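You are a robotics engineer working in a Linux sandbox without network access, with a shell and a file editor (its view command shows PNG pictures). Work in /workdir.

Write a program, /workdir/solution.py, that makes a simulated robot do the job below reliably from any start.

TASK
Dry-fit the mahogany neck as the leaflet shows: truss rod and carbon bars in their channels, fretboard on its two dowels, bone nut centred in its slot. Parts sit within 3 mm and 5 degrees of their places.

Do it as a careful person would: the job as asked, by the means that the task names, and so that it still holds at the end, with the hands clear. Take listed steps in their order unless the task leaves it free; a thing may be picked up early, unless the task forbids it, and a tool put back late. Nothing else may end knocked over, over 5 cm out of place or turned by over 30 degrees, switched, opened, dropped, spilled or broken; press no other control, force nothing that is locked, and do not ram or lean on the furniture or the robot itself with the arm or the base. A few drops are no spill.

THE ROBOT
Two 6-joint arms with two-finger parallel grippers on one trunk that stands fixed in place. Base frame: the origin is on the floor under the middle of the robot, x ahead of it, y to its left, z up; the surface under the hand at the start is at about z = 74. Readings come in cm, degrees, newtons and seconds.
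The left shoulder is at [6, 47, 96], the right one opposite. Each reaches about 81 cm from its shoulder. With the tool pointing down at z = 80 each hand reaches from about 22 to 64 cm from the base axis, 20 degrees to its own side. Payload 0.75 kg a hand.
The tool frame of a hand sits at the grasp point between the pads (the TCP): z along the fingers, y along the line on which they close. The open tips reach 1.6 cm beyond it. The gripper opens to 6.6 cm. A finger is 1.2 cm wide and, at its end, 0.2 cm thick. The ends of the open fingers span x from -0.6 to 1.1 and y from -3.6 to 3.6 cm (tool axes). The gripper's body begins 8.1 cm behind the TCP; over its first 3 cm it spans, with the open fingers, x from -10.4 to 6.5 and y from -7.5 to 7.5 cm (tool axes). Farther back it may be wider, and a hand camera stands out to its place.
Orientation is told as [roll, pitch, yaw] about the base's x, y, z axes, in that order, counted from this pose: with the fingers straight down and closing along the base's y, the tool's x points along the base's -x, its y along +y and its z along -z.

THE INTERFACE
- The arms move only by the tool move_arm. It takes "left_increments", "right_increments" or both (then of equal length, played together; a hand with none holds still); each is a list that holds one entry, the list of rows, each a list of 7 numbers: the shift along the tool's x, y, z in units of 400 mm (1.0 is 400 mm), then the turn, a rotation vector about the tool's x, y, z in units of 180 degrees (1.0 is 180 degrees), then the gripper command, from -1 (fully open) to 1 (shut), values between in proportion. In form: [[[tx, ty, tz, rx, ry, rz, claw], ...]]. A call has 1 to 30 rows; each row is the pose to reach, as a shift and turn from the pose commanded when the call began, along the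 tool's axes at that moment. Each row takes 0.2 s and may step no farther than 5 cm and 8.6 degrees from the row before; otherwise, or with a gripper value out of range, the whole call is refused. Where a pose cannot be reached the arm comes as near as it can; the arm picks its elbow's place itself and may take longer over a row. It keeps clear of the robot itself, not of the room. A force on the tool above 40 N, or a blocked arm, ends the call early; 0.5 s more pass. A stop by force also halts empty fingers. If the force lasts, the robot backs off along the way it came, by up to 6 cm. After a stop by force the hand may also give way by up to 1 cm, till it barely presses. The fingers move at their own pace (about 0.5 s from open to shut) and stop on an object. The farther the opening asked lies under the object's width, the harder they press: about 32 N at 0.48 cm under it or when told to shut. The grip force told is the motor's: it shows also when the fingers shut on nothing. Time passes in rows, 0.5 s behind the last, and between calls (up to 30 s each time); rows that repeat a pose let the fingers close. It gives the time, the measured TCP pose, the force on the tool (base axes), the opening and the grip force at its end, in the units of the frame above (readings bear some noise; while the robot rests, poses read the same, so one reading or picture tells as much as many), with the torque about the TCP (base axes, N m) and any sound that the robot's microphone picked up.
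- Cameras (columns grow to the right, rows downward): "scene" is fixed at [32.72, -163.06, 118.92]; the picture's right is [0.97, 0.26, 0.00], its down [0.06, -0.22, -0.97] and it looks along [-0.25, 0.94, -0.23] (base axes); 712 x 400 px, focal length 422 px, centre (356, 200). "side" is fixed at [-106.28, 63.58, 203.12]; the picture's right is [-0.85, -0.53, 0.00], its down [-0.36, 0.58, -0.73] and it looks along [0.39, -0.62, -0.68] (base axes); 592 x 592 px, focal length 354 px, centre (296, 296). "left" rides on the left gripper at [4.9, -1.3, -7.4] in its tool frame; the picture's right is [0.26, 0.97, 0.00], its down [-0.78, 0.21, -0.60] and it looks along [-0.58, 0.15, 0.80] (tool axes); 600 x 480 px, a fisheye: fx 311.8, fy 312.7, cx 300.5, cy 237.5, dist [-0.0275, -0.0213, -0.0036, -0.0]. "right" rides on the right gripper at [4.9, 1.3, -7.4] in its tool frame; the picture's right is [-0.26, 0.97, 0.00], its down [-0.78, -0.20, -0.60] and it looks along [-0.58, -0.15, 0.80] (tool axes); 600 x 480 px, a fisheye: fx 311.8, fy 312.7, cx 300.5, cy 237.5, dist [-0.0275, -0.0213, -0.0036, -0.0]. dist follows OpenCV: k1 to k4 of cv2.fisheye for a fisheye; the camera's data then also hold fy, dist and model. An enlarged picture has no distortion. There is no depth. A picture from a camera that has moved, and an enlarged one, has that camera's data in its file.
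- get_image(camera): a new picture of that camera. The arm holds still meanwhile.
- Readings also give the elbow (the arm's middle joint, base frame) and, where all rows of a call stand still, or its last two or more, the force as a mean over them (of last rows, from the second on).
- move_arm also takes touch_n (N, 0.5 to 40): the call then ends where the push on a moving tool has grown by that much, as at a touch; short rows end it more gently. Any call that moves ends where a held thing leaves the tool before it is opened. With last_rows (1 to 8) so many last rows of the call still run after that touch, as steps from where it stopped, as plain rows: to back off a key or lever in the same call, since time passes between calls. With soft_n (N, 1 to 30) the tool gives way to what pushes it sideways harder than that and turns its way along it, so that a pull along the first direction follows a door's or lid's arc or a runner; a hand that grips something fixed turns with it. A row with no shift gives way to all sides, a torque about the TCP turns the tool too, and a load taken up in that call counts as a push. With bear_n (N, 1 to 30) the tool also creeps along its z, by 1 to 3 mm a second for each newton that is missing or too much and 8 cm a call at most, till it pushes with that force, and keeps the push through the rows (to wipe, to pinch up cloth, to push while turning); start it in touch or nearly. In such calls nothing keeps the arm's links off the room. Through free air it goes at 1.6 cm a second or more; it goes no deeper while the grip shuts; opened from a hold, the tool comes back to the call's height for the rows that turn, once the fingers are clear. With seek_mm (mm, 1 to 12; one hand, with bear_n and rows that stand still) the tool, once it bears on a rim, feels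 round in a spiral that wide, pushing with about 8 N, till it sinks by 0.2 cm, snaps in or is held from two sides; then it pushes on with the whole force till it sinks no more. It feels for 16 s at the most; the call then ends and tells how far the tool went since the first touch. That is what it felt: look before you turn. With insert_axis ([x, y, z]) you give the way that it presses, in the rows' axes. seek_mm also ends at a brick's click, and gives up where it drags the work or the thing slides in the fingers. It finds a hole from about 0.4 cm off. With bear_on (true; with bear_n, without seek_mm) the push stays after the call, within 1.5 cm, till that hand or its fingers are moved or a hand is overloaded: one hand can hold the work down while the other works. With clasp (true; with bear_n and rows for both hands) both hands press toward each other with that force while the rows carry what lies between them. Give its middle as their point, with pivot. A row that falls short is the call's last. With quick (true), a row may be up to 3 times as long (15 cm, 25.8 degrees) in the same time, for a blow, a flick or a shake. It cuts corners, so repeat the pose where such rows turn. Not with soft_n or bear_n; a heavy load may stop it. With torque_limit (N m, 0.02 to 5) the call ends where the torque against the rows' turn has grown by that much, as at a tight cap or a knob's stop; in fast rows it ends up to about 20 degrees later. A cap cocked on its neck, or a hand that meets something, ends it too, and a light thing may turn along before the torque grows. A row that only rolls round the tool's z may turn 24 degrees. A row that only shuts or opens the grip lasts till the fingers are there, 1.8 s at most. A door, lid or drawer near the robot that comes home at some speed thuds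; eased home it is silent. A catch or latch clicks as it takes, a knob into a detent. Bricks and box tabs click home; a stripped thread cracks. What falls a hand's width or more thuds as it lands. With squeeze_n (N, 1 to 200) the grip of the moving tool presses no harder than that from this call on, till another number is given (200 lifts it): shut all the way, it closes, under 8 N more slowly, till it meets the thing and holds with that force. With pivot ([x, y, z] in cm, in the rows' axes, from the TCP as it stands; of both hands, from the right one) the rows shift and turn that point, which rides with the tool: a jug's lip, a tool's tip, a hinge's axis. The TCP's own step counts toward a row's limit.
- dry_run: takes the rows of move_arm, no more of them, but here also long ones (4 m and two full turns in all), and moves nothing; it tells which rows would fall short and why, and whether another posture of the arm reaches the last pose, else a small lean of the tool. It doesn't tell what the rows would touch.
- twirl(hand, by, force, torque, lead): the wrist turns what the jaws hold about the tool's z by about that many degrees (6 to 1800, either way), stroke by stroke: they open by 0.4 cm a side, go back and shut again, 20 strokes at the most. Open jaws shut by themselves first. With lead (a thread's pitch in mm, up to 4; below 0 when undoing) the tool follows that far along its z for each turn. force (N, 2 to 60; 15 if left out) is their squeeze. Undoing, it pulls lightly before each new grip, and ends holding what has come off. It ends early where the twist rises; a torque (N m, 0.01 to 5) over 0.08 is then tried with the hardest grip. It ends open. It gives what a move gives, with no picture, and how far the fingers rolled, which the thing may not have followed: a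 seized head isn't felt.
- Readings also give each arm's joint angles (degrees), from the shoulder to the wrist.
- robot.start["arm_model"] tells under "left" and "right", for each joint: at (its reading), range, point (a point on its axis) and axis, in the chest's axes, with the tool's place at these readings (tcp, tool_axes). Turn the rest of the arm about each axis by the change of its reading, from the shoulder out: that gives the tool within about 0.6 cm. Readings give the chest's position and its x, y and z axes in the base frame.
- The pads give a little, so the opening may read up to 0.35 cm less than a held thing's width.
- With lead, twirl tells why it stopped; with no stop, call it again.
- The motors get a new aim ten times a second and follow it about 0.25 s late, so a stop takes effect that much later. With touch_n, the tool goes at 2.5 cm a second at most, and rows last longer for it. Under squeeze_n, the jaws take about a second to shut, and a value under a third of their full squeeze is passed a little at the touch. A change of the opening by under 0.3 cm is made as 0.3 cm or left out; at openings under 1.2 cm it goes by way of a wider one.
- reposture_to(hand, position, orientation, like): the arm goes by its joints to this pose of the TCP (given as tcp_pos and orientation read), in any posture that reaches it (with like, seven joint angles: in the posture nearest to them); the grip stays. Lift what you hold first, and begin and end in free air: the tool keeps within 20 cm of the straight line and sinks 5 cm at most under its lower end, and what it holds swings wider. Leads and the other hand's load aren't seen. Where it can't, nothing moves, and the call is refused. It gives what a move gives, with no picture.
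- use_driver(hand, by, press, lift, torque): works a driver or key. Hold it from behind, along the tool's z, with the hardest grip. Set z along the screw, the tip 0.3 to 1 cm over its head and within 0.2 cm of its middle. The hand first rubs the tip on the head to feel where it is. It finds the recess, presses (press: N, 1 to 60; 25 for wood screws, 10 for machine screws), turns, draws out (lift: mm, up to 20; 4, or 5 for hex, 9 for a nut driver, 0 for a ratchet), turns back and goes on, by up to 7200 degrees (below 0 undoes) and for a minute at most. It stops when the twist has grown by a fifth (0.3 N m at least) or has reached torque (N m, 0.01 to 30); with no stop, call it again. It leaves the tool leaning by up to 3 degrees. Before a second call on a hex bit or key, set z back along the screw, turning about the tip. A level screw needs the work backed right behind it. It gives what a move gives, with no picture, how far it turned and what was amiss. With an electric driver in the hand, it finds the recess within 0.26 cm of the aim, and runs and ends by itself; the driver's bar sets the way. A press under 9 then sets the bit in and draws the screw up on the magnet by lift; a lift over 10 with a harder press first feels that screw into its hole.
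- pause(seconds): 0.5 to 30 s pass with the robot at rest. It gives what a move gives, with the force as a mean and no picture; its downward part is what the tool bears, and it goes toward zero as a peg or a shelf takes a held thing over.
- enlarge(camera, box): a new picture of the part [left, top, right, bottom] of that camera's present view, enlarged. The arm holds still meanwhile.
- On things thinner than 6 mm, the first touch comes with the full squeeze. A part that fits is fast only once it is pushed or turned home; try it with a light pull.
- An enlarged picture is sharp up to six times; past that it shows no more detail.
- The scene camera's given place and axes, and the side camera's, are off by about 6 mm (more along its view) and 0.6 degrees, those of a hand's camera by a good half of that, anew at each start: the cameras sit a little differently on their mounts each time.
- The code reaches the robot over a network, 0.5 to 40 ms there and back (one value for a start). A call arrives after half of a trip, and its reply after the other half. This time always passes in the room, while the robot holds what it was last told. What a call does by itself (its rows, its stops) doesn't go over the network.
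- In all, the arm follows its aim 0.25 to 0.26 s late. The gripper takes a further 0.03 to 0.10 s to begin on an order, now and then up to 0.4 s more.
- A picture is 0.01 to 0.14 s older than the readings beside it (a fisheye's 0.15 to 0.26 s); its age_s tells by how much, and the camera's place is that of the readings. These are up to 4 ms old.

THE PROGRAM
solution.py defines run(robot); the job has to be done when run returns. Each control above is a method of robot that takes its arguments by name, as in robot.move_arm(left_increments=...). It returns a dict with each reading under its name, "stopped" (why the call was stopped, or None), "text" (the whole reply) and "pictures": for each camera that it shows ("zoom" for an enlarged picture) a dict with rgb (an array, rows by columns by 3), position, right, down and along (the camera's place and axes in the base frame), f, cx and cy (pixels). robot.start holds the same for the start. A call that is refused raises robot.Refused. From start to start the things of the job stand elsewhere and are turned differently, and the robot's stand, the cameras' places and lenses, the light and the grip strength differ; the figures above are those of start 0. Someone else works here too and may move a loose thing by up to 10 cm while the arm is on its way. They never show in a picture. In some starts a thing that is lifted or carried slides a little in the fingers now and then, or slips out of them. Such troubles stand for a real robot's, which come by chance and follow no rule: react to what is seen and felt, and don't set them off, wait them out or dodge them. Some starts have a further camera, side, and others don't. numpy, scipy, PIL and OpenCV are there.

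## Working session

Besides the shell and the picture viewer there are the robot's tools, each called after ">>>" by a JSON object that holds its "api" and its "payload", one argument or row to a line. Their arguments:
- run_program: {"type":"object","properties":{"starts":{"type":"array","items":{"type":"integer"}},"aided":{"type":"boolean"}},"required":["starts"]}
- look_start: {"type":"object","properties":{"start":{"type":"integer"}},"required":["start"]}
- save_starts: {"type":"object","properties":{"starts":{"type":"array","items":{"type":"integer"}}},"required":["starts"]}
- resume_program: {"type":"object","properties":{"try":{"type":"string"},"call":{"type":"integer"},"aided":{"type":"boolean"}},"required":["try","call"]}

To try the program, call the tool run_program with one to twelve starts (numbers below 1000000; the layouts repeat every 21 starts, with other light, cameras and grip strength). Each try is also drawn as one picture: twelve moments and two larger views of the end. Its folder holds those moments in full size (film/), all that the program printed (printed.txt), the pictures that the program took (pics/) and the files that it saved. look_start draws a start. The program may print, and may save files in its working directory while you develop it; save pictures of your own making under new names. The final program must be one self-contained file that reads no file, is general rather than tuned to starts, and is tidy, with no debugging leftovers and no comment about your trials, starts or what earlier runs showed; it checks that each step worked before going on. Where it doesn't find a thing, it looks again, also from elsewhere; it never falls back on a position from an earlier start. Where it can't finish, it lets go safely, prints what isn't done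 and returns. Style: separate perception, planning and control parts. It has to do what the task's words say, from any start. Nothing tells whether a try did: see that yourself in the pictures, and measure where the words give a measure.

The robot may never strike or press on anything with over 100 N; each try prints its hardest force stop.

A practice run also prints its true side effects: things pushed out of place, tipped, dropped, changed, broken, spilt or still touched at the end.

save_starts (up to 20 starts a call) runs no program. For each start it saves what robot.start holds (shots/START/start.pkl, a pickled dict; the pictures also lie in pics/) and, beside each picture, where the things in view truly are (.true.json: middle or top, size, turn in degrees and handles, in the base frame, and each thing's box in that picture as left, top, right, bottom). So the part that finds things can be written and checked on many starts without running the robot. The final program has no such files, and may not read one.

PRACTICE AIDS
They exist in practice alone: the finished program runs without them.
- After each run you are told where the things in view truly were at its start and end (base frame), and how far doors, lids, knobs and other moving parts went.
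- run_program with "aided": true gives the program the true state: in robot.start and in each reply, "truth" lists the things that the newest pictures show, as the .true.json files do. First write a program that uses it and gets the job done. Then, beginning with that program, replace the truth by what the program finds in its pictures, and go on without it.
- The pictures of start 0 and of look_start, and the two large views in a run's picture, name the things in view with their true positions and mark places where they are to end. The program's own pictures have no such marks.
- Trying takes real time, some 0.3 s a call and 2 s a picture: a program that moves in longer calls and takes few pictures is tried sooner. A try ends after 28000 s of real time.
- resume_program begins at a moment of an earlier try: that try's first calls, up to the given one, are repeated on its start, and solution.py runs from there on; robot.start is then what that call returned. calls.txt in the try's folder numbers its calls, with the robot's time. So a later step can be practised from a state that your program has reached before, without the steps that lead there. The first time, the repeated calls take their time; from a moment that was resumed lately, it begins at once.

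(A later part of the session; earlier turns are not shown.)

```bash
cd /workdir && cp -r src src_bak_042 && python3 build.py dev && wc -l solution.py && ls resume.txt 2>/dev/null; cat build.py; cat hooks.py
```

```text
2695 solution.py
import sys,glob
# build.py            -> final solution.py
# build.py dev [exp]  -> with dev hooks (and an experiment's run())
s='\n\n'.join(open(f).read().rstrip('\n')+'\n' for f in sorted(glob.glob('/workdir/src/*.py')))
if len(sys.argv)>1:
    s+='\n\n'+open('/workdir/devlib.py').read()+'\n'+open('/workdir/hooks.py').read()
    for f in sys.argv[2:]:s+='\n'+open(f).read()
open('/workdir/solution.py','w').write(s)
import sys,pickle,time,os,traceback
sys.stdout=open('out.txt','w',buffering=1)
np.set_printoptions(precision=2,suppress=True,linewidth=200)
cv2.setNumThreads(1)
try:
    import ctypes
        for _n in('scipy_openblas_set_num_threads64_','scipy_openblas_set_num_threads','openblas_set_num_threads'):
            if hasattr(ctypes.CDLL(_l),_n):getattr(ctypes.CDLL(_l),_n)(1)
except Exception as _e:print(_e)
T0=time.time();os.makedirs('dbg',exist_ok=True);NOTE=[0]
def _l(v,n=2):return '['+' '.join('%g'%(round(x,n)+0) for x in np.ravel(v))+']'
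def _tw(t):return _l(t[:3])+_l(t[3:]/DEG,1)
def _pp(p):return '(%.2f %.2f %.2f) y%.1f p%.1f r%.1f'%(*origin(p),np.arctan2(-p[0,1],p[1,1])/DEG,np.arcsin(p[2,1].clip(-1,1))/DEG,np.arcsin(-p[2,0].clip(-1,1))/DEG) if p is not None else 'None'
def _vd(v):return vars(v)|dict(screens=[(s.corners,s.planes) for s in v.screens],fingers=[f.corners for f in v.fingers])
def _say(*a):
    if LAND[0]:print();LAND[0]=0
    print(f'[{NOTE[0]:3d} c{CALLS[0]} {time.time()-T0:.0f}s]',*a)
def _note(self,kind,*a):
    if kind=='land':
        k,m=a
        if k==0:print('      land',end='')
        print(' %.0f'%(abs(m[:,:2]).max()*100)+'/%.0f'%(m[np.abs(m[:,2]).argmax(),2]*100),end='');LAND[0]=1;return
    if kind=='sank':print('   sank %.0fN%s'%(a[0],_l(a[1])),end='');LAND[0]=1;return
    if kind=='state':
        pickle.dump(dict(hands=[{k:v for k,v in vars(h).items() if k not in('robot','partner','linkage','calibration','held')}|dict(cal={k:v for k,v in vars(h.calibration).items() if k!='linkage'}) for h in self.hands],parts=[(p.place,p.goal) for p in self.parts],leaflet=self.leaflet.corners,stands=[self.stands.get(s) for s in(BLOCK,ROD_REST,BOARD_REST)],surveys=self.surveys),open(f'dbg/state_{CALLS[0]}.pkl','wb'));return
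    if kind=='noway':
        h,G=a;_say('NOWAY',h.side,'q',(h.q/DEG).round(),'other',(h.partner.q/DEG).round(),[(h.calibration.joints(g)/DEG).round().tolist() for g in G[:2]],origin(G[0]) if G else '');return
    if LAND[0]:print();LAND[0]=0
    NOTE[0]+=1
    if kind in('look','first'):
        hand,views,fit=a[:3];t=tw(twist_between(np.eye(4),fit.place,origin(hand.tool)))
        _say(f'  {kind} {hand.side} n{len(views)} sup {fit.support:.2f}/{fit.count} x {fit.cross_support:.2f}/{fit.cross_count} d',t,np.round(a[3:],2),'eye',views[0].eye.round(0))
    elif kind in('measure','inspect'):
        hand,views,fit,p=a;k=p if kind=='inspect' else p.kind
        d=_tw(twist_between(p.place,fit.place,origin(p.place))) if kind=='measure' else ''
        _say(f'{kind} {k.name} sup {fit.support:.2f}/{fit.count} x {fit.cross_support:.2f}/{fit.cross_count}',_pp(fit.place),'d',d,'w %.2f'%hand.opening,_true(k,fit.place))
        pickle.dump(dict(views=[_vd(v) for v in views],place=fit.place,kind=k.name,guess=getattr(p,'place',None)),open(f'dbg/{NOTE[0]:03d}.pkl','wb'))
    elif kind=='side':
        V,g=a;o=[]
        for ys in (np.arange(-17,-8.,.5),np.arange(17,8.,-.5)):o+=['%.1f/%.1f'%(black_share(V,carry(g,[(0,y,.3) for y in ys]))[0],black_share(V,carry(g,[(x,y,.5) for y in ys for x in(-.18,.18)]))[1])]
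        _say('OFFSETS side',*o,_true(BAR_KIND,g));pickle.dump(dict(views=[_vd(v) for v in V],place=g,kind=BAR_KIND.name,guess=None),open(f'dbg/{NOTE[0]:03d}.pkl','wb'))
    elif kind=='mount':_say('mount',_tw(a[0]),a[1:])
    elif kind=='found':_say('found',a[0].kind.name,_pp(a[0].place))
    elif kind=='candidate':_say('  cand',a[0].name,'%.2f q%.2f/%d'%(a[1],a[2].quality,a[2].count),_pp(a[2].place))
    elif kind=='plan':
        p,t=a
        if not t.hand:return _say('plan',p.kind.name,'NONE')
        g=t.grasp['tool'];J=t.hand.calibration.joints
        _say('plan',p.kind.name,t.hand.side,'cost %.1f'%t.cost,'tip',_l(point(g,TIP)),'z',_l(g[:3,2]),'y',_l(g[:3,1]),'q',_l(J(t.start@g)/DEG,0),_l(J(t.goal@g)/DEG,0),'to',_pp(t.goal).split(' p')[0])
    elif kind=='gripped':_say('gripped %.2f %.0fN'%(a[0].opening,a[0].squeeze))
    elif kind=='sunk':
        h,p,g,stop=a;_say('sunk stop %.2f'%stop,'by readings',(carry(h.tool@p.hold,p.kind.marks)-carry(g,p.kind.marks)).round(2).tolist())
    elif kind=='offsets':
        p,o=a;_say('OFFSETS' if p.hold is not None else 'hover',*map(_l,o))
    elif kind=='halt':_say('HALT',a[0].side,(a[1]['stopped'] or '')[11:95],a[1][a[0].side+'_ft_force'],[k for k in a[1] if 'reach' in k],'tip',_l(point(a[0].tool,TIP)))
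    else:_say(kind,*a)
LAND=[0];CALLS=[0]
Workshop.note=_note;Hand.note=_note;Fitter.PATIENCE=6
class _Robot:
    def __init__(s,r):s._r=r;s.start=r.start;s.Refused=r.Refused
    def __getattr__(s,n):
        CALLS[0]+=1;f=getattr(s._r,n)
        def g(**k):
            r=f(**k);t=r.get('truth')
            if t and r.get('pictures'):_truth(t)
            return r
        return g
TR={};NECK0=[]
def _truth(t):
    t=t['things'] if isinstance(t,dict) else t
    for nm in('truss rod','carbon bar','black dowel','dotted fretboard','top nut','mahogany neck'):
        L=[e for e in t if e['name'].endswith(nm)]
        if L:TR[nm]=(CALLS[0],L)
    if not NECK0 and 'mahogany neck' in TR:NECK0.append(TR['mahogany neck'][1][0])
def _true(k,place):
    L=[v for n,v in TR.items() if n.endswith(k.name)]
    if not L or 'mahogany neck' not in TR:return ''
    n=TR['mahogany neck'][1][0];c=np.array(n['centre']);R=turn(-(n['yaw']+90)*DEG,Z)
    P=[(R@(e['centre']-c)+(0,0,c[2]-74),e) for e in L[0][1]];p,e=min(P,key=lambda x:norm(x[0]-origin(place)))
    m=c-NECK0[0]['centre']
    return 'T%s y%d t%d'%(_l(p,1),e['yaw']-n['yaw'],e['tilt'])+(' old' if CALLS[0]-L[0][0]>3 else '')+(' NECK%s %d'%(_l(m,1),n['yaw']-NECK0[0]['yaw']) if abs(m).max()>.15 or n['yaw']!=NECK0[0]['yaw'] else '')
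_run=run
_init=Workshop.__init__;_stock0=Workshop.take_stock
def _resume(path):
    "dev: continue from a pickled state (file runs/RUN/dbg/state_CALL.pkl)"
    S=pickle.load(open(path,'rb'));CALLS[0]=int(path.split('_')[-1][:-4])
    def init(self,robot):
        robot.start=pickle.load(open(os.path.dirname(path)+'/start.pkl','rb'));_init(self,robot)
        for h,d in zip(self.hands,S['hands']):vars(h.calibration).update(d.pop('cal'));vars(h).update(d)
        for p,(a,b) in zip(self.parts,S['parts']):p.place,p.goal=a,b
        self.leaflet=Solid(S['leaflet']);self.stands={s:p for s,p in zip((BLOCK,ROD_REST,BOARD_REST),S['stands']) if p is not None};self.surveys=S['surveys']
    def stock(self):Workshop.take_stock=_stock0
    Workshop.__init__=init;Workshop.take_stock=stock
def run(robot):
    robot=_Robot(robot)
    if robot.start.get('truth'):_truth(robot.start['truth'])
    if 'arm_model' not in robot.start or CALLS[0] or os.path.exists('/workdir/resume.txt'):_resume(open('/workdir/resume.txt').read().strip())
    else:pickle.dump(robot.start,open('dbg/start.pkl','wb'))
    try:_run(robot)
    except Exception:print();print(traceback.format_exc())
    _say('END')
_survey0=Workshop.survey
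def _survey(self):
    V=_survey0(self)
    pickle.dump(dict(views=[_vd(v) for v in V],mounting=[h.calibration.mounting() for h in self.hands],parts=[(p.place,p.goal) for p in self.parts]),open(f'dbg/survey{self.surveys}.pkl','wb'))
    return V
Workshop.survey=_survey
```

>>> {"api": "run_program", "payload": {
  "starts": [112,133,127,107,108,110,115,117,121,123,125,130],
  "aided": true
}}

```text
start 112: the program ran to its end; ended at 1646 s after 1141 calls; force stops 0; side effects: none; picture: runs/042_start112/film.png
truly, at the start (base frame, cm): blue truss rod middle [54.5, -22.0, 75.8], turned -87.0 degrees; carbon bar middle [46.1, -22.5, 75.7], turned -87.0 degrees; carbon bar middle [50.3, -22.3, 75.7], turned -87.0 degrees; dotted fretboard middle [74.9, -28.7, 75.7], turned -86.0 degrees; black dowel middle [47.6, 2.5, 74.9], turned -54.0 degrees; black dowel middle [48.1, -21.7, 74.9], turned 15.0 degrees; bone top nut middle [47.4, 16.9, 74.6], turned 24.0 degrees; dowel block middle [49.5, 9.0, 75.0], turned -90.0 degrees; rod rest middle [50.3, -22.3, 74.8], turned -87.0 degrees; mahogany neck middle [63.0, -15.4, 76.0], turned -90.0 degrees; brown pickup box lid flap middle [59.5, 31.2, 74.1], turned to 0.0 degrees (shut 90.0, open 0.0); brown pickup box right lid wing middle [48.3, 40.7, 74.1], turned to 0.0 degrees (shut 90.0, open 0.0)
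truly, at the end (base frame, cm): blue truss rod middle [63.0, -25.7, 76.6], turned -90.0 degrees; carbon bar middle [61.9, -23.9, 76.7], turned -90.0 degrees; carbon bar middle [64.2, -23.9, 76.7], turned -90.0 degrees; dotted fretboard middle [73.5, -28.7, 75.7], turned -93.0 degrees; bone top nut middle [47.4, 16.9, 74.6], turned 24.0 degrees; brown pickup box right lid wing middle [48.3, 40.7, 74.1], turned to 0.0 degrees (shut 90.0, open 0.0); brown pickup box right back ear middle [47.2, 51.4, 74.1], turned to 0.0 degrees (shut 90.0, open 0.0); gold speed knob middle [47.7, -57.3, 76.5], turned 90.0 degrees; rod rest middle [50.1, -22.3, 74.8], turned -87.0 degrees; gold speed knob middle [47.7, -62.5, 76.5], turned 90.0 degrees; brown pickup box right side middle [47.2, 62.2, 74.1], turned to 0.0 degrees (shut 90.0, open 0.0); gold speed knob middle [53.5, -57.3, 76.5], turned 90.0 degrees; brown pickup box lid middle [59.5, 41.0, 74.1], turned to 0.0 degrees (shut 90.0, open 0.0); gold speed knob middle [47.7, -67.7, 76.5], turned 90.0 degrees; brown pickup box lid flap middle [59.5, 31.2, 74.1], turned to 0.0 degrees (shut 90.0, open 0.0); brown pickup box back wall middle [59.5, 51.3, 74.1], turned to -0.0 degrees (shut 90.0, open 0.0)
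truly, parts that move: brown pickup box lid flap turns from 90 (shut) to 0 (open) degrees: 0 at the start, 0 to 0 on the way, 0 at the end; brown pickup box right lid wing turns from 90 (shut) to 0 (open) degrees: 0 at the start, 0 to 0 on the way, 0 at the end; brown pickup box right back ear turns from 90 (shut) to 0 (open) degrees: 0 at the start, 0 to 0 on the way, 0 at the end; brown pickup box right side turns from 90 (shut) to 0 (open) degrees: 0 at the start, 0 to 0 on the way, 0 at the end; brown pickup box lid turns from 90 (shut) to 0 (open) degrees: 0 at the start, 0 to 0 on the way, 0 at the end; brown pickup box back wall turns from 90 (shut) to 0 (open) degrees: -0 at the start, -0 to -0 on the way, -0 at the end; brown pickup box left lid wing turns from 90 (shut) to 0 (open) degrees: 0 at the start, 0 to 0 on the way, 0 at the end; brown pickup box left back ear turns from 90 (shut) to 0 (open) degrees: 0 at the start, 0 to 0 on the way, 0 at the end

start 133: the program ran to its end; ended at 2403 s after 1591 calls; force stops 0; side effects: none; picture: runs/042_start133/film.png
truly, at the start (base frame, cm): blue truss rod middle [54.5, -22.0, 75.8], turned -86.0 degrees; carbon bar middle [46.1, -22.5, 75.7], turned -86.0 degrees; carbon bar middle [50.3, -22.2, 75.7], turned -86.0 degrees; dotted fretboard middle [74.9, -28.6, 75.7], turned -86.0 degrees; black dowel middle [47.6, 2.5, 74.9], turned -54.0 degrees; black dowel middle [48.2, -21.7, 74.9], turned 15.0 degrees; bone top nut middle [47.4, 16.9, 74.6], turned 24.0 degrees; dowel block middle [49.5, 9.0, 75.0], turned -90.0 degrees; rod rest middle [50.3, -22.2, 74.8], turned -86.0 degrees; mahogany neck middle [63.0, -15.4, 76.0], turned -90.0 degrees; brown pickup box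 lid flap middle [59.5, 31.2, 74.1], turned to 0.0 degrees (shut 90.0, open 0.0); brown pickup box right lid wing middle [48.2, 40.7, 74.1], turned to 0.0 degrees (shut 90.0, open 0.0)
truly, at the end (base frame, cm): blue truss rod middle [63.1, -26.3, 76.6], turned -90.0 degrees; carbon bar middle [61.9, -23.9, 76.7], turned -90.0 degrees; carbon bar middle [64.2, -24.1, 76.7], turned -90.0 degrees; dotted fretboard middle [73.4, -28.9, 75.7], turned -92.0 degrees; bone top nut middle [47.4, 16.9, 74.6], turned 24.0 degrees; brown pickup box right lid wing middle [48.2, 40.7, 74.1], turned to 0.0 degrees (shut 90.0, open 0.0); brown pickup box right back ear middle [47.2, 51.4, 74.1], turned to 0.0 degrees (shut 90.0, open 0.0); gold speed knob middle [47.7, -57.3, 76.5], turned 90.0 degrees; rod rest middle [50.2, -22.2, 74.8], turned -86.0 degrees; brown pickup box right side middle [47.2, 62.2, 74.1], turned to 0.0 degrees (shut 90.0, open 0.0); gold speed knob middle [53.5, -57.3, 76.5], turned 90.0 degrees; brown pickup box lid middle [59.5, 41.1, 74.1], turned to 0.0 degrees (shut 90.0, open 0.0); brown pickup box lid flap middle [59.5, 31.2, 74.1], turned to 0.0 degrees (shut 90.0, open 0.0); brown pickup box back wall middle [59.5, 51.4, 74.1], turned to -0.0 degrees (shut 90.0, open 0.0); thumbwheel post middle [59.3, -57.5, 76.5], turned 90.0 degrees
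truly, parts that move: brown pickup box lid flap turns from 90 (shut) to 0 (open) degrees: 0 at the start, 0 to 0 on the way, 0 at the end; brown pickup box right lid wing turns from 90 (shut) to 0 (open) degrees: 0 at the start, 0 to 0 on the way, 0 at the end; brown pickup box right back ear turns from 90 (shut) to 0 (open) degrees: 0 at the start, 0 to 0 on the way, 0 at the end; brown pickup box right side turns from 90 (shut) to 0 (open) degrees: 0 at the start, 0 to 0 on the way, 0 at the end; brown pickup box lid turns from 90 (shut) to 0 (open) degrees: 0 at the start, 0 to 0 on the way, 0 at the end; brown pickup box back wall turns from 90 (shut) to 0 (open) degrees: -0 at the start, -0 to -0 on the way, -0 at the end; brown pickup box left lid wing turns from 90 (shut) to 0 (open) degrees: 0 at the start, 0 to 0 on the way, 0 at the end; brown pickup box left back ear turns from 90 (shut) to 0 (open) degrees: 0 at the start, 0 to 0 on the way, 0 at the end

start 127: the program ran to its end; ended at 1364 s after 896 calls; force stops 0; side effects: none; picture: runs/042_start127/film.png
truly, at the start (base frame, cm): blue truss rod middle [44.2, -4.9, 75.8], turned -94.0 degrees; carbon bar middle [35.9, -4.2, 75.7], turned -94.0 degrees; carbon bar middle [40.1, -4.6, 75.7], turned -94.0 degrees; dotted fretboard middle [64.9, 6.5, 75.7], turned -92.0 degrees; black dowel middle [31.3, 26.9, 74.9], turned 118.0 degrees; black dowel middle [29.8, 5.8, 74.9], turned -135.0 degrees; bone top nut middle [60.1, 15.7, 74.6], turned -104.0 degrees; rod rest middle [40.1, -4.6, 74.8], turned -94.0 degrees; dowel block middle [39.5, 29.0, 75.0], turned -90.0 degrees; mahogany neck middle [53.0, 4.6, 76.0], turned -90.0 degrees; gold speed knob middle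 [37.7, -37.3, 76.5], turned 90.0 degrees; gold speed knob middle [43.5, -37.3, 76.5], turned 90.0 degrees; thumbwheel post middle [49.3, -37.5, 76.5], turned 90.0 degrees; gold speed knob middle [37.7, -42.5, 76.5], turned 90.0 degrees; cream switch tip middle [43.5, -42.5, 77.0], turned 90.0 degrees; tailpiece stud middle [54.5, -37.5, 76.3], turned 90.0 degrees
truly, at the end (base frame, cm): blue truss rod middle [53.0, -6.3, 76.6], turned -90.0 degrees; carbon bar middle [35.7, -4.2, 75.7], turned -95.0 degrees; carbon bar middle [39.9, -4.6, 75.7], turned -95.0 degrees; dotted fretboard middle [64.9, 6.5, 75.7], turned -92.0 degrees; black dowel middle [29.8, 5.8, 74.9], turned -135.0 degrees; bone top nut middle [60.1, 15.7, 74.6], turned -104.0 degrees; gold speed knob middle [37.7, -42.5, 76.5], turned 90.0 degrees; gold speed knob middle [37.7, -37.3, 76.5], turned 90.0 degrees; gold speed knob middle [37.7, -47.7, 76.5], turned 90.0 degrees; cream switch tip middle [43.5, -42.5, 77.0], turned 90.0 degrees; gold speed knob middle [43.5, -37.3, 76.5], turned 90.0 degrees; knurled switch nut middle [43.5, -47.7, 76.7], turned 90.0 degrees; dowel block middle [39.5, 29.0, 75.0], turned -90.0 degrees; thumbwheel post middle [49.3, -42.5, 76.5], turned 90.0 degrees; thumbwheel post middle [49.3, -37.5, 76.5], turned 90.0 degrees; cream switch ring middle [49.3, -47.7, 76.6], turned -90.0 degrees
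truly, parts that move: brown pickup box right lid wing turns from 90 (shut) to 0 (open) degrees: 0 at the start, 0 to 0 on the way, 0 at the end; brown pickup box lid flap turns from 90 (shut) to 0 (open) degrees: 0 at the start, 0 to 0 on the way, 0 at the end; brown pickup box lid turns from 90 (shut) to 0 (open) degrees: 0 at the start, 0 to 0 on the way, 0 at the end; brown pickup box right back ear turns from 90 (shut) to 0 (open) degrees: 0 at the start, 0 to 0 on the way, 0 at the end; brown pickup box left lid wing turns from 90 (shut) to 0 (open) degrees: 0 at the start, 0 to 0 on the way, 0 at the end; brown pickup box left back ear turns from 90 (shut) to 0 (open) degrees: 0 at the start, 0 to 0 on the way, 0 at the end; brown pickup box back wall turns from 90 (shut) to 0 (open) degrees: -0 at the start, -0 to -0 on the way, -0 at the end

start 107: the program ran to its end; ended at 2352 s after 1406 calls; force stops 0; side effects: none; picture: runs/042_start107/film.png
truly, at the start (base frame, cm): blue truss rod middle [47.9, -20.5, 75.8], turned -83.0 degrees; carbon bar middle [39.5, -21.5, 75.7], turned -83.0 degrees; carbon bar middle [43.7, -21.0, 75.7], turned -83.0 degrees; dotted fretboard middle [67.8, -23.9, 75.7], turned -90.0 degrees; black dowel middle [49.8, 11.0, 74.9], turned 37.0 degrees; black dowel middle [45.9, 6.0, 74.9], turned 60.0 degrees; bone top nut middle [41.6, -19.4, 74.6], turned 109.0 degrees; dowel block middle [41.4, 11.6, 75.0], turned -97.0 degrees; rod rest middle [43.7, -21.0, 74.8], turned -83.0 degrees; mahogany neck middle [58.0, -15.4, 76.0], turned -90.0 degrees; brown pickup box lid flap middle [54.5, 31.2, 74.1], turned to 0.0 degrees (shut 90.0, open 0.0)
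truly, at the end (base frame, cm): blue truss rod middle [58.0, -25.9, 76.6], turned -90.0 degrees; carbon bar middle [56.9, -24.0, 76.7], turned -90.0 degrees; carbon bar middle [59.2, -24.0, 76.7], turned -90.0 degrees; dotted fretboard middle [58.0, -24.1, 77.4], turned -90.0 degrees; bone top nut middle [58.0, -0.2, 77.4], turned -180.0 degrees; brown pickup box right lid wing middle [43.2, 40.7, 74.1], turned to 0.0 degrees (shut 90.0, open 0.0); brown pickup box right back ear middle [42.2, 51.4, 74.1], turned to 0.0 degrees (shut 90.0, open 0.0); gold speed knob middle [42.7, -57.3, 76.5], turned 90.0 degrees; rod rest middle [43.7, -21.0, 74.8], turned -83.0 degrees; gold speed knob middle [42.7, -62.5, 76.5], turned 90.0 degrees; gold speed knob middle [48.5, -57.3, 76.5], turned 90.0 degrees; brown pickup box right side middle [42.2, 62.2, 74.1], turned to 0.0 degrees (shut 90.0, open 0.0); brown pickup box lid middle [54.5, 41.1, 74.1], turned to 0.0 degrees (shut 90.0, open 0.0); cream switch tip middle [48.5, -62.5, 77.0], turned 90.0 degrees; brown pickup box lid flap middle [54.5, 31.2, 74.1], turned to 0.0 degrees (shut 90.0, open 0.0); gold speed knob middle [42.7, -67.7, 76.5], turned 90.0 degrees
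truly, parts that move: brown pickup box lid flap turns from 90 (shut) to 0 (open) degrees: 0 at the start, 0 to 0 on the way, 0 at the end; brown pickup box right lid wing turns from 90 (shut) to 0 (open) degrees: 0 at the start, 0 to 0 on the way, 0 at the end; brown pickup box right back ear turns from 90 (shut) to 0 (open) degrees: 0 at the start, 0 to 0 on the way, 0 at the end; brown pickup box right side turns from 90 (shut) to 0 (open) degrees: 0 at the start, 0 to 0 on the way, 0 at the end; brown pickup box lid turns from 90 (shut) to 0 (open) degrees: 0 at the start, 0 to 0 on the way, 0 at the end; brown pickup box back wall turns from 90 (shut) to 0 (open) degrees: -0 at the start, -0 to -0 on the way, -0 at the end; brown pickup box left lid wing turns from 90 (shut) to 0 (open) degrees: 0 at the start, 0 to 0 on the way, 0 at the end; brown pickup box left back ear turns from 90 (shut) to 0 (open) degrees: 0 at the start, 0 to 0 on the way, 0 at the end

start 108: the program ran to its end; ended at 1414 s after 984 calls; force stops 0; side effects: none; picture: runs/042_start108/film.png
truly, at the start (base frame, cm): blue truss rod middle [37.6, -26.8, 75.8], turned -83.0 degrees; carbon bar middle [29.3, -27.8, 75.7], turned -83.0 degrees; carbon bar middle [33.5, -27.3, 75.7], turned -83.0 degrees; dotted fretboard middle [60.4, -31.2, 75.7], turned -87.0 degrees; black dowel middle [53.9, -1.7, 74.9], turned -90.0 degrees; black dowel middle [41.4, 2.2, 74.9], turned 89.0 degrees; bone top nut middle [29.3, 12.9, 74.6], turned 49.0 degrees; dowel block middle [34.5, 4.0, 75.0], turned -90.0 degrees; gold speed knob middle [38.5, -62.3, 76.5], turned 90.0 degrees; thumbwheel post middle [44.3, -62.5, 76.5], turned 90.0 degrees; rod rest middle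 [33.5, -27.3, 74.8], turned -83.0 degrees; tailpiece stud middle [49.5, -62.5, 76.3], turned 90.0 degrees; gold speed knob middle [32.7, -62.3, 76.5], turned 90.0 degrees; mahogany neck middle [48.0, -20.4, 76.0], turned -90.0 degrees; cream switch tip middle [38.5, -67.5, 77.0], turned 90.0 degrees; fretboard rest middle [60.4, -31.2, 74.7], turned -87.0 degrees
truly, at the end (base frame, cm): blue truss rod middle [48.0, -30.9, 76.6], turned -90.0 degrees; carbon bar middle [49.1, -29.0, 76.7], turned -90.0 degrees; carbon bar middle [46.8, -29.0, 76.7], turned -90.0 degrees; dotted fretboard middle [48.0, -29.2, 77.4], turned -90.0 degrees; black dowel middle [49.2, -7.4, 76.8], turned -135.0 degrees; bone top nut middle [47.9, -5.2, 77.4], turned 0.0 degrees; brown pickup box right lid wing middle [33.3, 35.7, 74.1], turned to 0.0 degrees (shut 90.0, open 0.0); brown pickup box right back ear middle [32.2, 46.4, 74.1], turned to 0.0 degrees (shut 90.0, open 0.0); rod rest middle [33.5, -27.3, 74.8], turned -83.0 degrees; brown pickup box right side middle [32.2, 57.2, 74.1], turned to 0.0 degrees (shut 90.0, open 0.0); brown pickup box lid middle [44.5, 36.0, 74.1], turned to 0.0 degrees (shut 90.0, open 0.0); brown pickup box back wall middle [44.5, 46.3, 74.1], turned to -0.0 degrees (shut 90.0, open 0.0); gold speed knob middle [32.7, -62.3, 76.5], turned 90.0 degrees; brown pickup box lid flap middle [44.5, 26.2, 74.1], turned to 0.0 degrees (shut 90.0, open 0.0); gold speed knob middle [38.5, -62.3, 76.5], turned 90.0 degrees; gold speed knob middle [32.7, -67.5, 76.5], turned 90.0 degrees
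truly, parts that move: brown pickup box right lid wing turns from 90 (shut) to 0 (open) degrees: 0 at the start, 0 to 0 on the way, 0 at the end; brown pickup box right back ear turns from 90 (shut) to 0 (open) degrees: 0 at the start, 0 to 0 on the way, 0 at the end; brown pickup box right side turns from 90 (shut) to 0 (open) degrees: 0 at the start, 0 to 0 on the way, 0 at the end; brown pickup box lid turns from 90 (shut) to 0 (open) degrees: 0 at the start, 0 to 0 on the way, 0 at the end; brown pickup box back wall turns from 90 (shut) to 0 (open) degrees: -0 at the start, -0 to -0 on the way, -0 at the end; brown pickup box lid flap turns from 90 (shut) to 0 (open) degrees: 0 at the start, 0 to 0 on the way, 0 at the end; brown pickup box left lid wing turns from 90 (shut) to 0 (open) degrees: 0 at the start, 0 to 0 on the way, 0 at the end; brown pickup box left back ear turns from 90 (shut) to 0 (open) degrees: 0 at the start, 0 to 0 on the way, 0 at the end

start 110: the program ran to its end; ended at 2190 s after 1469 calls; force stops 0; side effects: nk board is still touched; picture: runs/042_start110/film.png
truly, at the start (base frame, cm): blue truss rod middle [49.9, -21.6, 75.8], turned -93.0 degrees; carbon bar middle [41.5, -21.2, 75.7], turned -93.0 degrees; carbon bar middle [45.7, -21.4, 75.7], turned -93.0 degrees; dotted fretboard middle [69.4, -21.9, 75.7], turned -90.0 degrees; black dowel middle [37.0, 18.0, 74.9], turned 50.0 degrees; black dowel middle [52.6, 5.7, 74.9], turned 41.0 degrees; bone top nut middle [47.7, -10.8, 75.5], turned -96.0 degrees; dowel block middle [44.5, 9.0, 75.0], turned -90.0 degrees; rod rest middle [45.7, -21.4, 74.8], turned -93.0 degrees; gold speed knob middle [42.7, -57.3, 76.5], turned 90.0 degrees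; brown pickup box lid flap middle [54.5, 31.2, 74.1], turned to 0.0 degrees (shut 90.0, open 0.0); gold speed knob middle [48.5, -57.3, 76.5], turned 90.0 degrees; mahogany neck middle [58.0, -15.4, 76.0], turned -90.0 degrees; thumbwheel post middle [54.3, -57.5, 76.5], turned 90.0 degrees; brown pickup box right lid wing middle [43.3, 40.7, 74.1], turned to 0.0 degrees (shut 90.0, open 0.0); gold speed knob middle [42.7, -62.5, 76.5], turned 90.0 degrees
truly, at the end (base frame, cm): blue truss rod middle [58.0, -25.8, 76.6], turned -90.0 degrees; carbon bar middle [56.8, -23.9, 76.7], turned -90.0 degrees; carbon bar middle [59.1, -23.9, 76.7], turned -90.0 degrees; dotted fretboard middle [27.5, -39.5, 83.0], turned -11.0 degrees; black dowel middle [59.3, -2.2, 77.0], turned -16.0 degrees; bone top nut middle [47.7, -10.8, 75.5], turned -96.0 degrees; brown pickup box right lid wing middle [43.3, 40.7, 74.1], turned to 0.0 degrees (shut 90.0, open 0.0); gold speed knob middle [42.7, -57.3, 76.5], turned 90.0 degrees; gold speed knob middle [42.7, -62.5, 76.5], turned 90.0 degrees; gold speed knob middle [48.5, -57.3, 76.5], turned 90.0 degrees; rod rest middle [45.7, -21.4, 74.8], turned -93.0 degrees; brown pickup box right side middle [42.2, 62.2, 74.1], turned to 0.0 degrees (shut 90.0, open 0.0); brown pickup box lid middle [54.5, 41.0, 74.1], turned to 0.0 degrees (shut 90.0, open 0.0); brown pickup box lid flap middle [54.5, 31.2, 74.1], turned to 0.0 degrees (shut 90.0, open 0.0); gold speed knob middle [42.7, -67.7, 76.5], turned 90.0 degrees; thumbwheel post middle [54.3, -57.5, 76.5], turned 90.0 degrees
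truly, parts that move: brown pickup box lid flap turns from 90 (shut) to 0 (open) degrees: 0 at the start, 0 to 0 on the way, 0 at the end; brown pickup box right lid wing turns from 90 (shut) to 0 (open) degrees: 0 at the start, 0 to 0 on the way, 0 at the end; brown pickup box right back ear turns from 90 (shut) to 0 (open) degrees: 0 at the start, 0 to 0 on the way, 0 at the end; brown pickup box right side turns from 90 (shut) to 0 (open) degrees: 0 at the start, 0 to 0 on the way, 0 at the end; brown pickup box lid turns from 90 (shut) to 0 (open) degrees: 0 at the start, 0 to 0 on the way, 0 at the end; brown pickup box left lid wing turns from 90 (shut) to 0 (open) degrees: 0 at the start, 0 to 0 on the way, 0 at the end; brown pickup box back wall turns from 90 (shut) to 0 (open) degrees: -0 at the start, -0 to -0 on the way, -0 at the end; brown pickup box left back ear turns from 90 (shut) to 0 (open) degrees: 0 at the start, 0 to 0 on the way, 0 at the end

start 115: the program ran to its end; ended at 1397 s after 910 calls; force stops 0; side effects: none; picture: runs/042_start115/film.png
truly, at the start (base frame, cm): blue truss rod middle [37.0, -22.4, 75.8], turned -94.0 degrees; carbon bar middle [28.6, -21.8, 75.7], turned -94.0 degrees; carbon bar middle [32.8, -22.1, 75.7], turned -94.0 degrees; dotted fretboard middle [60.1, -20.1, 75.7], turned -91.0 degrees; black dowel middle [36.0, 16.4, 74.9], turned 151.0 degrees; black dowel middle [41.8, -7.9, 74.9], turned -42.0 degrees; bone top nut middle [28.6, 5.3, 74.6], turned 103.0 degrees; rod rest middle [32.8, -22.1, 74.8], turned -94.0 degrees; dowel block middle [34.5, 9.0, 75.0], turned -90.0 degrees; mahogany neck middle [48.0, -15.4, 76.0], turned -90.0 degrees; fretboard rest middle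 [60.1, -20.1, 74.7], turned -91.0 degrees; brown pickup box lid flap middle [44.5, 31.2, 74.1], turned to 0.0 degrees (shut 90.0, open 0.0)
truly, at the end (base frame, cm): blue truss rod middle [48.0, -25.8, 76.6], turned -90.0 degrees; carbon bar middle [46.9, -24.0, 76.7], turned -90.0 degrees; carbon bar middle [49.1, -23.9, 76.7], turned -90.0 degrees; dotted fretboard middle [47.9, -24.0, 77.4], turned -90.0 degrees; black dowel middle [49.2, -2.3, 76.8], turned -135.0 degrees; black dowel middle [49.2, -44.6, 77.0], turned 105.0 degrees; bone top nut middle [47.8, -0.1, 77.4], turned 0.0 degrees; brown pickup box right lid wing middle [33.3, 40.7, 74.1], turned to 0.0 degrees (shut 90.0, open 0.0); brown pickup box right back ear middle [32.2, 51.4, 74.1], turned to 0.0 degrees (shut 90.0, open 0.0); gold speed knob middle [32.7, -57.3, 76.5], turned 90.0 degrees; gold speed knob middle [38.5, -57.3, 76.5], turned 90.0 degrees; rod rest middle [32.9, -22.1, 74.8], turned -94.0 degrees; brown pickup box lid middle [44.5, 41.0, 74.1], turned to 0.0 degrees (shut 90.0, open 0.0); gold speed knob middle [32.7, -62.5, 76.5], turned 90.0 degrees; brown pickup box lid flap middle [44.5, 31.2, 74.1], turned to 0.0 degrees (shut 90.0, open 0.0); brown pickup box back wall middle [44.5, 51.3, 74.1], turned to -0.0 degrees (shut 90.0, open 0.0)
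truly, parts that move: brown pickup box lid flap turns from 90 (shut) to 0 (open) degrees: 0 at the start, 0 to 0 on the way, 0 at the end; brown pickup box right lid wing turns from 90 (shut) to 0 (open) degrees: 0 at the start, 0 to 0 on the way, 0 at the end; brown pickup box right back ear turns from 90 (shut) to 0 (open) degrees: 0 at the start, 0 to 0 on the way, 0 at the end; brown pickup box lid turns from 90 (shut) to 0 (open) degrees: 0 at the start, 0 to 0 on the way, 0 at the end; brown pickup box back wall turns from 90 (shut) to 0 (open) degrees: -0 at the start, -0 to -0 on the way, -0 at the end; brown pickup box right side turns from 90 (shut) to 0 (open) degrees: 0 at the start, 0 to 0 on the way, 0 at the end; brown pickup box left lid wing turns from 90 (shut) to 0 (open) degrees: 0 at the start, 0 to 0 on the way, 0 at the end; brown pickup box left back ear turns from 90 (shut) to 0 (open) degrees: 0 at the start, 0 to 0 on the way, 0 at the end

start 117: the program ran to its end; ended at 1298 s after 857 calls; force stops 0; side effects: none; picture: runs/042_start117/film.png
truly, at the start (base frame, cm): blue truss rod middle [38.2, -22.5, 75.8], turned -94.0 degrees; carbon bar middle [29.8, -21.9, 75.7], turned -94.0 degrees; carbon bar middle [34.0, -22.2, 75.7], turned -94.0 degrees; dotted fretboard middle [59.3, -24.1, 75.7], turned -93.0 degrees; black dowel middle [38.4, 3.1, 74.9], turned 45.0 degrees; black dowel middle [36.4, -16.9, 74.9], turned -69.0 degrees; bone top nut middle [27.7, -18.9, 74.6], turned -154.0 degrees; dowel block middle [34.5, 9.0, 75.0], turned -90.0 degrees; mahogany neck middle [48.0, -15.4, 76.0], turned -90.0 degrees; rod rest middle [34.0, -22.2, 74.8], turned -94.0 degrees; gold speed knob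 middle [38.5, -57.3, 76.5], turned 90.0 degrees; thumbwheel post middle [44.3, -57.5, 76.5], turned 90.0 degrees; gold speed knob middle [32.7, -57.3, 76.5], turned 90.0 degrees; tailpiece stud middle [49.5, -57.5, 76.3], turned 90.0 degrees; brown pickup box lid flap middle [44.5, 31.2, 74.1], turned to 0.0 degrees (shut 90.0, open 0.0); cream switch tip middle [38.5, -62.5, 77.0], turned 90.0 degrees
truly, at the end (base frame, cm): blue truss rod middle [48.0, -25.8, 76.6], turned -90.0 degrees; carbon bar middle [46.9, -23.9, 76.7], turned -90.0 degrees; carbon bar middle [49.2, -23.9, 76.7], turned -90.0 degrees; dotted fretboard middle [48.0, -23.9, 77.4], turned -90.0 degrees; black dowel middle [49.3, -2.2, 76.9], turned 8.0 degrees; black dowel middle [49.2, -44.6, 76.9], turned -83.0 degrees; bone top nut middle [48.2, -0.1, 77.4], turned -180.0 degrees; brown pickup box right lid wing middle [33.3, 40.7, 74.1], turned to 0.0 degrees (shut 90.0, open 0.0); brown pickup box right back ear middle [32.2, 51.4, 74.1], turned to 0.0 degrees (shut 90.0, open 0.0); gold speed knob middle [32.7, -57.3, 76.5], turned 90.0 degrees; rod rest middle [34.0, -22.2, 74.8], turned -94.0 degrees; brown pickup box lid middle [44.5, 41.0, 74.1], turned to 0.0 degrees (shut 90.0, open 0.0); gold speed knob middle [38.5, -57.3, 76.5], turned 90.0 degrees; brown pickup box lid flap middle [44.5, 31.2, 74.1], turned to 0.0 degrees (shut 90.0, open 0.0); brown pickup box back wall middle [44.5, 51.3, 74.1], turned to -0.0 degrees (shut 90.0, open 0.0); gold speed knob middle [32.7, -62.5, 76.5], turned 90.0 degrees
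truly, parts that move: brown pickup box lid flap turns from 90 (shut) to 0 (open) degrees: 0 at the start, 0 to 0 on the way, 0 at the end; brown pickup box right lid wing turns from 90 (shut) to 0 (open) degrees: 0 at the start, 0 to 0 on the way, 0 at the end; brown pickup box right back ear turns from 90 (shut) to 0 (open) degrees: 0 at the start, 0 to 0 on the way, 0 at the end; brown pickup box lid turns from 90 (shut) to 0 (open) degrees: 0 at the start, 0 to 0 on the way, 0 at the end; brown pickup box back wall turns from 90 (shut) to 0 (open) degrees: -0 at the start, -0 to -0 on the way, -0 at the end; brown pickup box right side turns from 90 (shut) to 0 (open) degrees: 0 at the start, 0 to 0 on the way, 0 at the end; brown pickup box left lid wing turns from 90 (shut) to 0 (open) degrees: 0 at the start, 0 to 0 on the way, 0 at the end; brown pickup box left back ear turns from 90 (shut) to 0 (open) degrees: 0 at the start, 0 to 0 on the way, 0 at the end

start 121: the program ran to its end; ended at 1498 s after 998 calls; force stops 0; side effects: none; picture: runs/042_start121/film.png
truly, at the start (base frame, cm): blue truss rod middle [47.8, -32.7, 75.8], turned -90.0 degrees; carbon bar middle [39.4, -32.8, 75.7], turned -90.0 degrees; carbon bar middle [43.6, -32.7, 75.7], turned -90.0 degrees; dotted fretboard middle [68.1, -19.3, 75.7], turned -89.0 degrees; black dowel middle [35.7, -1.9, 74.9], turned 45.0 degrees; black dowel middle [35.9, 1.2, 74.9], turned -71.0 degrees; bone top nut middle [49.9, 3.9, 74.6], turned 99.0 degrees; dowel block middle [44.5, 4.0, 75.0], turned -90.0 degrees; rod rest middle [43.6, -32.7, 74.8], turned -90.0 degrees; brown pickup box lid flap middle [54.5, 26.2, 74.1], turned to 0.0 degrees (shut 90.0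, open 0.0); mahogany neck middle [58.0, -20.4, 76.0], turned -90.0 degrees; brown pickup box right lid wing middle [43.3, 35.7, 74.1], turned to 0.0 degrees (shut 90.0, open 0.0); gold speed knob middle [42.7, -62.3, 76.5], turned 90.0 degrees; gold speed knob middle [48.5, -62.3, 76.5], turned 90.0 degrees; brown pickup box lid middle [54.5, 36.0, 74.1], turned to 0.0 degrees (shut 90.0, open 0.0)
truly, at the end (base frame, cm): blue truss rod middle [58.0, -30.9, 76.6], turned -90.0 degrees; carbon bar middle [56.9, -29.0, 76.7], turned -90.0 degrees; carbon bar middle [59.1, -29.0, 76.7], turned -90.0 degrees; dotted fretboard middle [57.9, -29.1, 77.4], turned -90.0 degrees; black dowel middle [59.2, -7.4, 76.8], turned -46.0 degrees; bone top nut middle [58.1, -5.2, 77.4], turned 180.0 degrees; brown pickup box right back ear middle [42.2, 46.4, 74.1], turned to 0.0 degrees (shut 90.0, open 0.0); brown pickup box right lid wing middle [43.3, 35.7, 74.1], turned to 0.0 degrees (shut 90.0, open 0.0); rod rest middle [43.6, -32.7, 74.8], turned -89.0 degrees; brown pickup box right side middle [42.2, 57.2, 74.1], turned to 0.0 degrees (shut 90.0, open 0.0); brown pickup box lid middle [54.5, 36.0, 74.1], turned to 0.0 degrees (shut 90.0, open 0.0); brown pickup box back wall middle [54.5, 46.3, 74.1], turned to -0.0 degrees (shut 90.0, open 0.0); brown pickup box lid flap middle [54.5, 26.2, 74.1], turned to 0.0 degrees (shut 90.0, open 0.0); brown pickup box middle [54.5, 57.2, 74.1], turned -180.0 degrees; thumbwheel post middle [54.3, -62.5, 76.5], turned 90.0 degrees; mahogany neck middle [58.0, -20.5, 76.0], turned -90.0 degrees
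truly, parts that move: brown pickup box lid flap turns from 90 (shut) to 0 (open) degrees: 0 at the start, 0 to 0 on the way, 0 at the end; brown pickup box right lid wing turns from 90 (shut) to 0 (open) degrees: 0 at the start, 0 to 0 on the way, 0 at the end; brown pickup box lid turns from 90 (shut) to 0 (open) degrees: 0 at the start, 0 to 0 on the way, 0 at the end; brown pickup box right back ear turns from 90 (shut) to 0 (open) degrees: 0 at the start, 0 to 0 on the way, 0 at the end; brown pickup box right side turns from 90 (shut) to 0 (open) degrees: 0 at the start, 0 to 0 on the way, 0 at the end; brown pickup box back wall turns from 90 (shut) to 0 (open) degrees: -0 at the start, -0 to -0 on the way, -0 at the end; brown pickup box right front ear turns from 90 (shut) to 0 (open) degrees: -0 at the start, -0 to -0 on the way, -0 at the end; brown pickup box left lid wing turns from 90 (shut) to 0 (open) degrees: 0 at the start, 0 to 0 on the way, 0 at the end

start 123: the program ran to its end; ended at 1692 s after 1082 calls; force stops 0; side effects: none; picture: runs/042_start123/film.png
truly, at the start (base frame, cm): blue truss rod middle [43.8, -20.2, 75.8], turned -87.0 degrees; carbon bar middle [35.5, -20.7, 75.7], turned -87.0 degrees; carbon bar middle [39.7, -20.5, 75.7], turned -87.0 degrees; dotted fretboard middle [63.8, -28.8, 75.7], turned -90.0 degrees; black dowel middle [45.4, 11.9, 74.9], turned 150.0 degrees; bone top nut middle [60.7, -12.9, 75.5], turned 82.0 degrees; dowel block middle [39.5, 9.0, 75.0], turned -90.0 degrees; gold speed knob middle [43.5, -57.3, 76.5], turned 90.0 degrees; rod rest middle [39.7, -20.5, 74.8], turned -87.0 degrees; thumbwheel post middle [49.3, -57.5, 76.5], turned 90.0 degrees; gold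 speed knob middle [37.7, -57.3, 76.5], turned 90.0 degrees; tailpiece stud middle [54.5, -57.5, 76.3], turned 90.0 degrees; fretboard rest middle [63.8, -28.8, 74.7], turned -90.0 degrees; mahogany neck middle [53.0, -15.4, 76.0], turned -90.0 degrees; cream switch tip middle [43.5, -62.5, 77.0], turned 90.0 degrees; thumbwheel post middle [49.3, -62.5, 76.5], turned 90.0 degrees
truly, at the end (base frame, cm): blue truss rod middle [53.0, -25.8, 76.6], turned -90.0 degrees; carbon bar middle [51.8, -23.9, 76.7], turned -90.0 degrees; carbon bar middle [54.1, -23.9, 76.7], turned -90.0 degrees; dotted fretboard middle [52.9, -24.0, 77.4], turned -90.0 degrees; black dowel middle [54.2, -2.2, 76.8], turned -135.0 degrees; bone top nut middle [53.1, -0.2, 77.4], turned 0.0 degrees; brown pickup box right lid wing middle [38.3, 40.7, 74.1], turned to 0.0 degrees (shut 90.0, open 0.0); brown pickup box right back ear middle [37.2, 51.4, 74.1], turned to 0.0 degrees (shut 90.0, open 0.0); gold speed knob middle [37.7, -57.3, 76.5], turned 90.0 degrees; gold speed knob middle [43.5, -57.3, 76.5], turned 90.0 degrees; gold speed knob middle [37.7, -62.5, 76.5], turned 90.0 degrees; rod rest middle [39.7, -20.5, 74.8], turned -87.0 degrees; brown pickup box lid middle [49.5, 41.0, 74.1], turned to 0.0 degrees (shut 90.0, open 0.0); brown pickup box right side middle [37.2, 62.2, 74.1], turned to 0.0 degrees (shut 90.0, open 0.0); brown pickup box lid flap middle [49.5, 31.2, 74.1], turned to 0.0 degrees (shut 90.0, open 0.0); brown pickup box back wall middle [49.5, 51.3, 74.1], turned to -0.0 degrees (shut 90.0, open 0.0)
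truly, parts that move: brown pickup box right lid wing turns from 90 (shut) to 0 (open) degrees: 0 at the start, 0 to 0 on the way, 0 at the end; brown pickup box right back ear turns from 90 (shut) to 0 (open) degrees: 0 at the start, 0 to 0 on the way, 0 at the end; brown pickup box lid turns from 90 (shut) to 0 (open) degrees: 0 at the start, 0 to 0 on the way, 0 at the end; brown pickup box right side turns from 90 (shut) to 0 (open) degrees: 0 at the start, 0 to 0 on the way, 0 at the end; brown pickup box lid flap turns from 90 (shut) to 0 (open) degrees: 0 at the start, 0 to 0 on the way, 0 at the end; brown pickup box back wall turns from 90 (shut) to 0 (open) degrees: -0 at the start, -0 to -0 on the way, -0 at the end; brown pickup box left lid wing turns from 90 (shut) to 0 (open) degrees: 0 at the start, 0 to 0 on the way, 0 at the end; brown pickup box left back ear turns from 90 (shut) to 0 (open) degrees: 0 at the start, 0 to 0 on the way, 0 at the end

start 125: the program ran to its end; ended at 1348 s after 924 calls; force stops 0; side effects: none; picture: runs/042_start125/film.png
truly, at the start (base frame, cm): blue truss rod middle [39.7, -25.9, 75.8], turned -90.0 degrees; carbon bar middle [31.3, -25.8, 75.7], turned -90.0 degrees; carbon bar middle [35.5, -25.9, 75.7], turned -90.0 degrees; dotted fretboard middle [61.9, -23.3, 75.7], turned -90.0 degrees; black dowel middle [40.5, 10.7, 74.9], turned -55.0 degrees; black dowel middle [26.2, 5.9, 74.9], turned -141.0 degrees; bone top nut middle [34.9, 13.9, 74.6], turned 170.0 degrees; dowel block middle [34.5, 4.0, 75.0], turned -90.0 degrees; brown pickup box lid flap middle [44.5, 26.2, 74.1], turned to 0.0 degrees (shut 90.0, open 0.0); rod rest middle [35.5, -25.9, 74.8], turned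 -90.0 degrees; mahogany neck middle [48.0, -20.4, 76.0], turned -90.0 degrees; brown pickup box lid middle [44.5, 36.0, 74.1], turned to 0.0 degrees (shut 90.0, open 0.0); brown pickup box right lid wing middle [33.3, 35.7, 74.1], turned to 0.0 degrees (shut 90.0, open 0.0); brown pickup box left lid wing middle [55.7, 35.7, 74.1], turned to 0.0 degrees (shut 90.0, open 0.0); fretboard rest middle [61.9, -23.3, 74.7], turned -90.0 degrees; brown pickup box back wall middle [44.5, 46.3, 74.1], turned to -0.0 degrees (shut 90.0, open 0.0)
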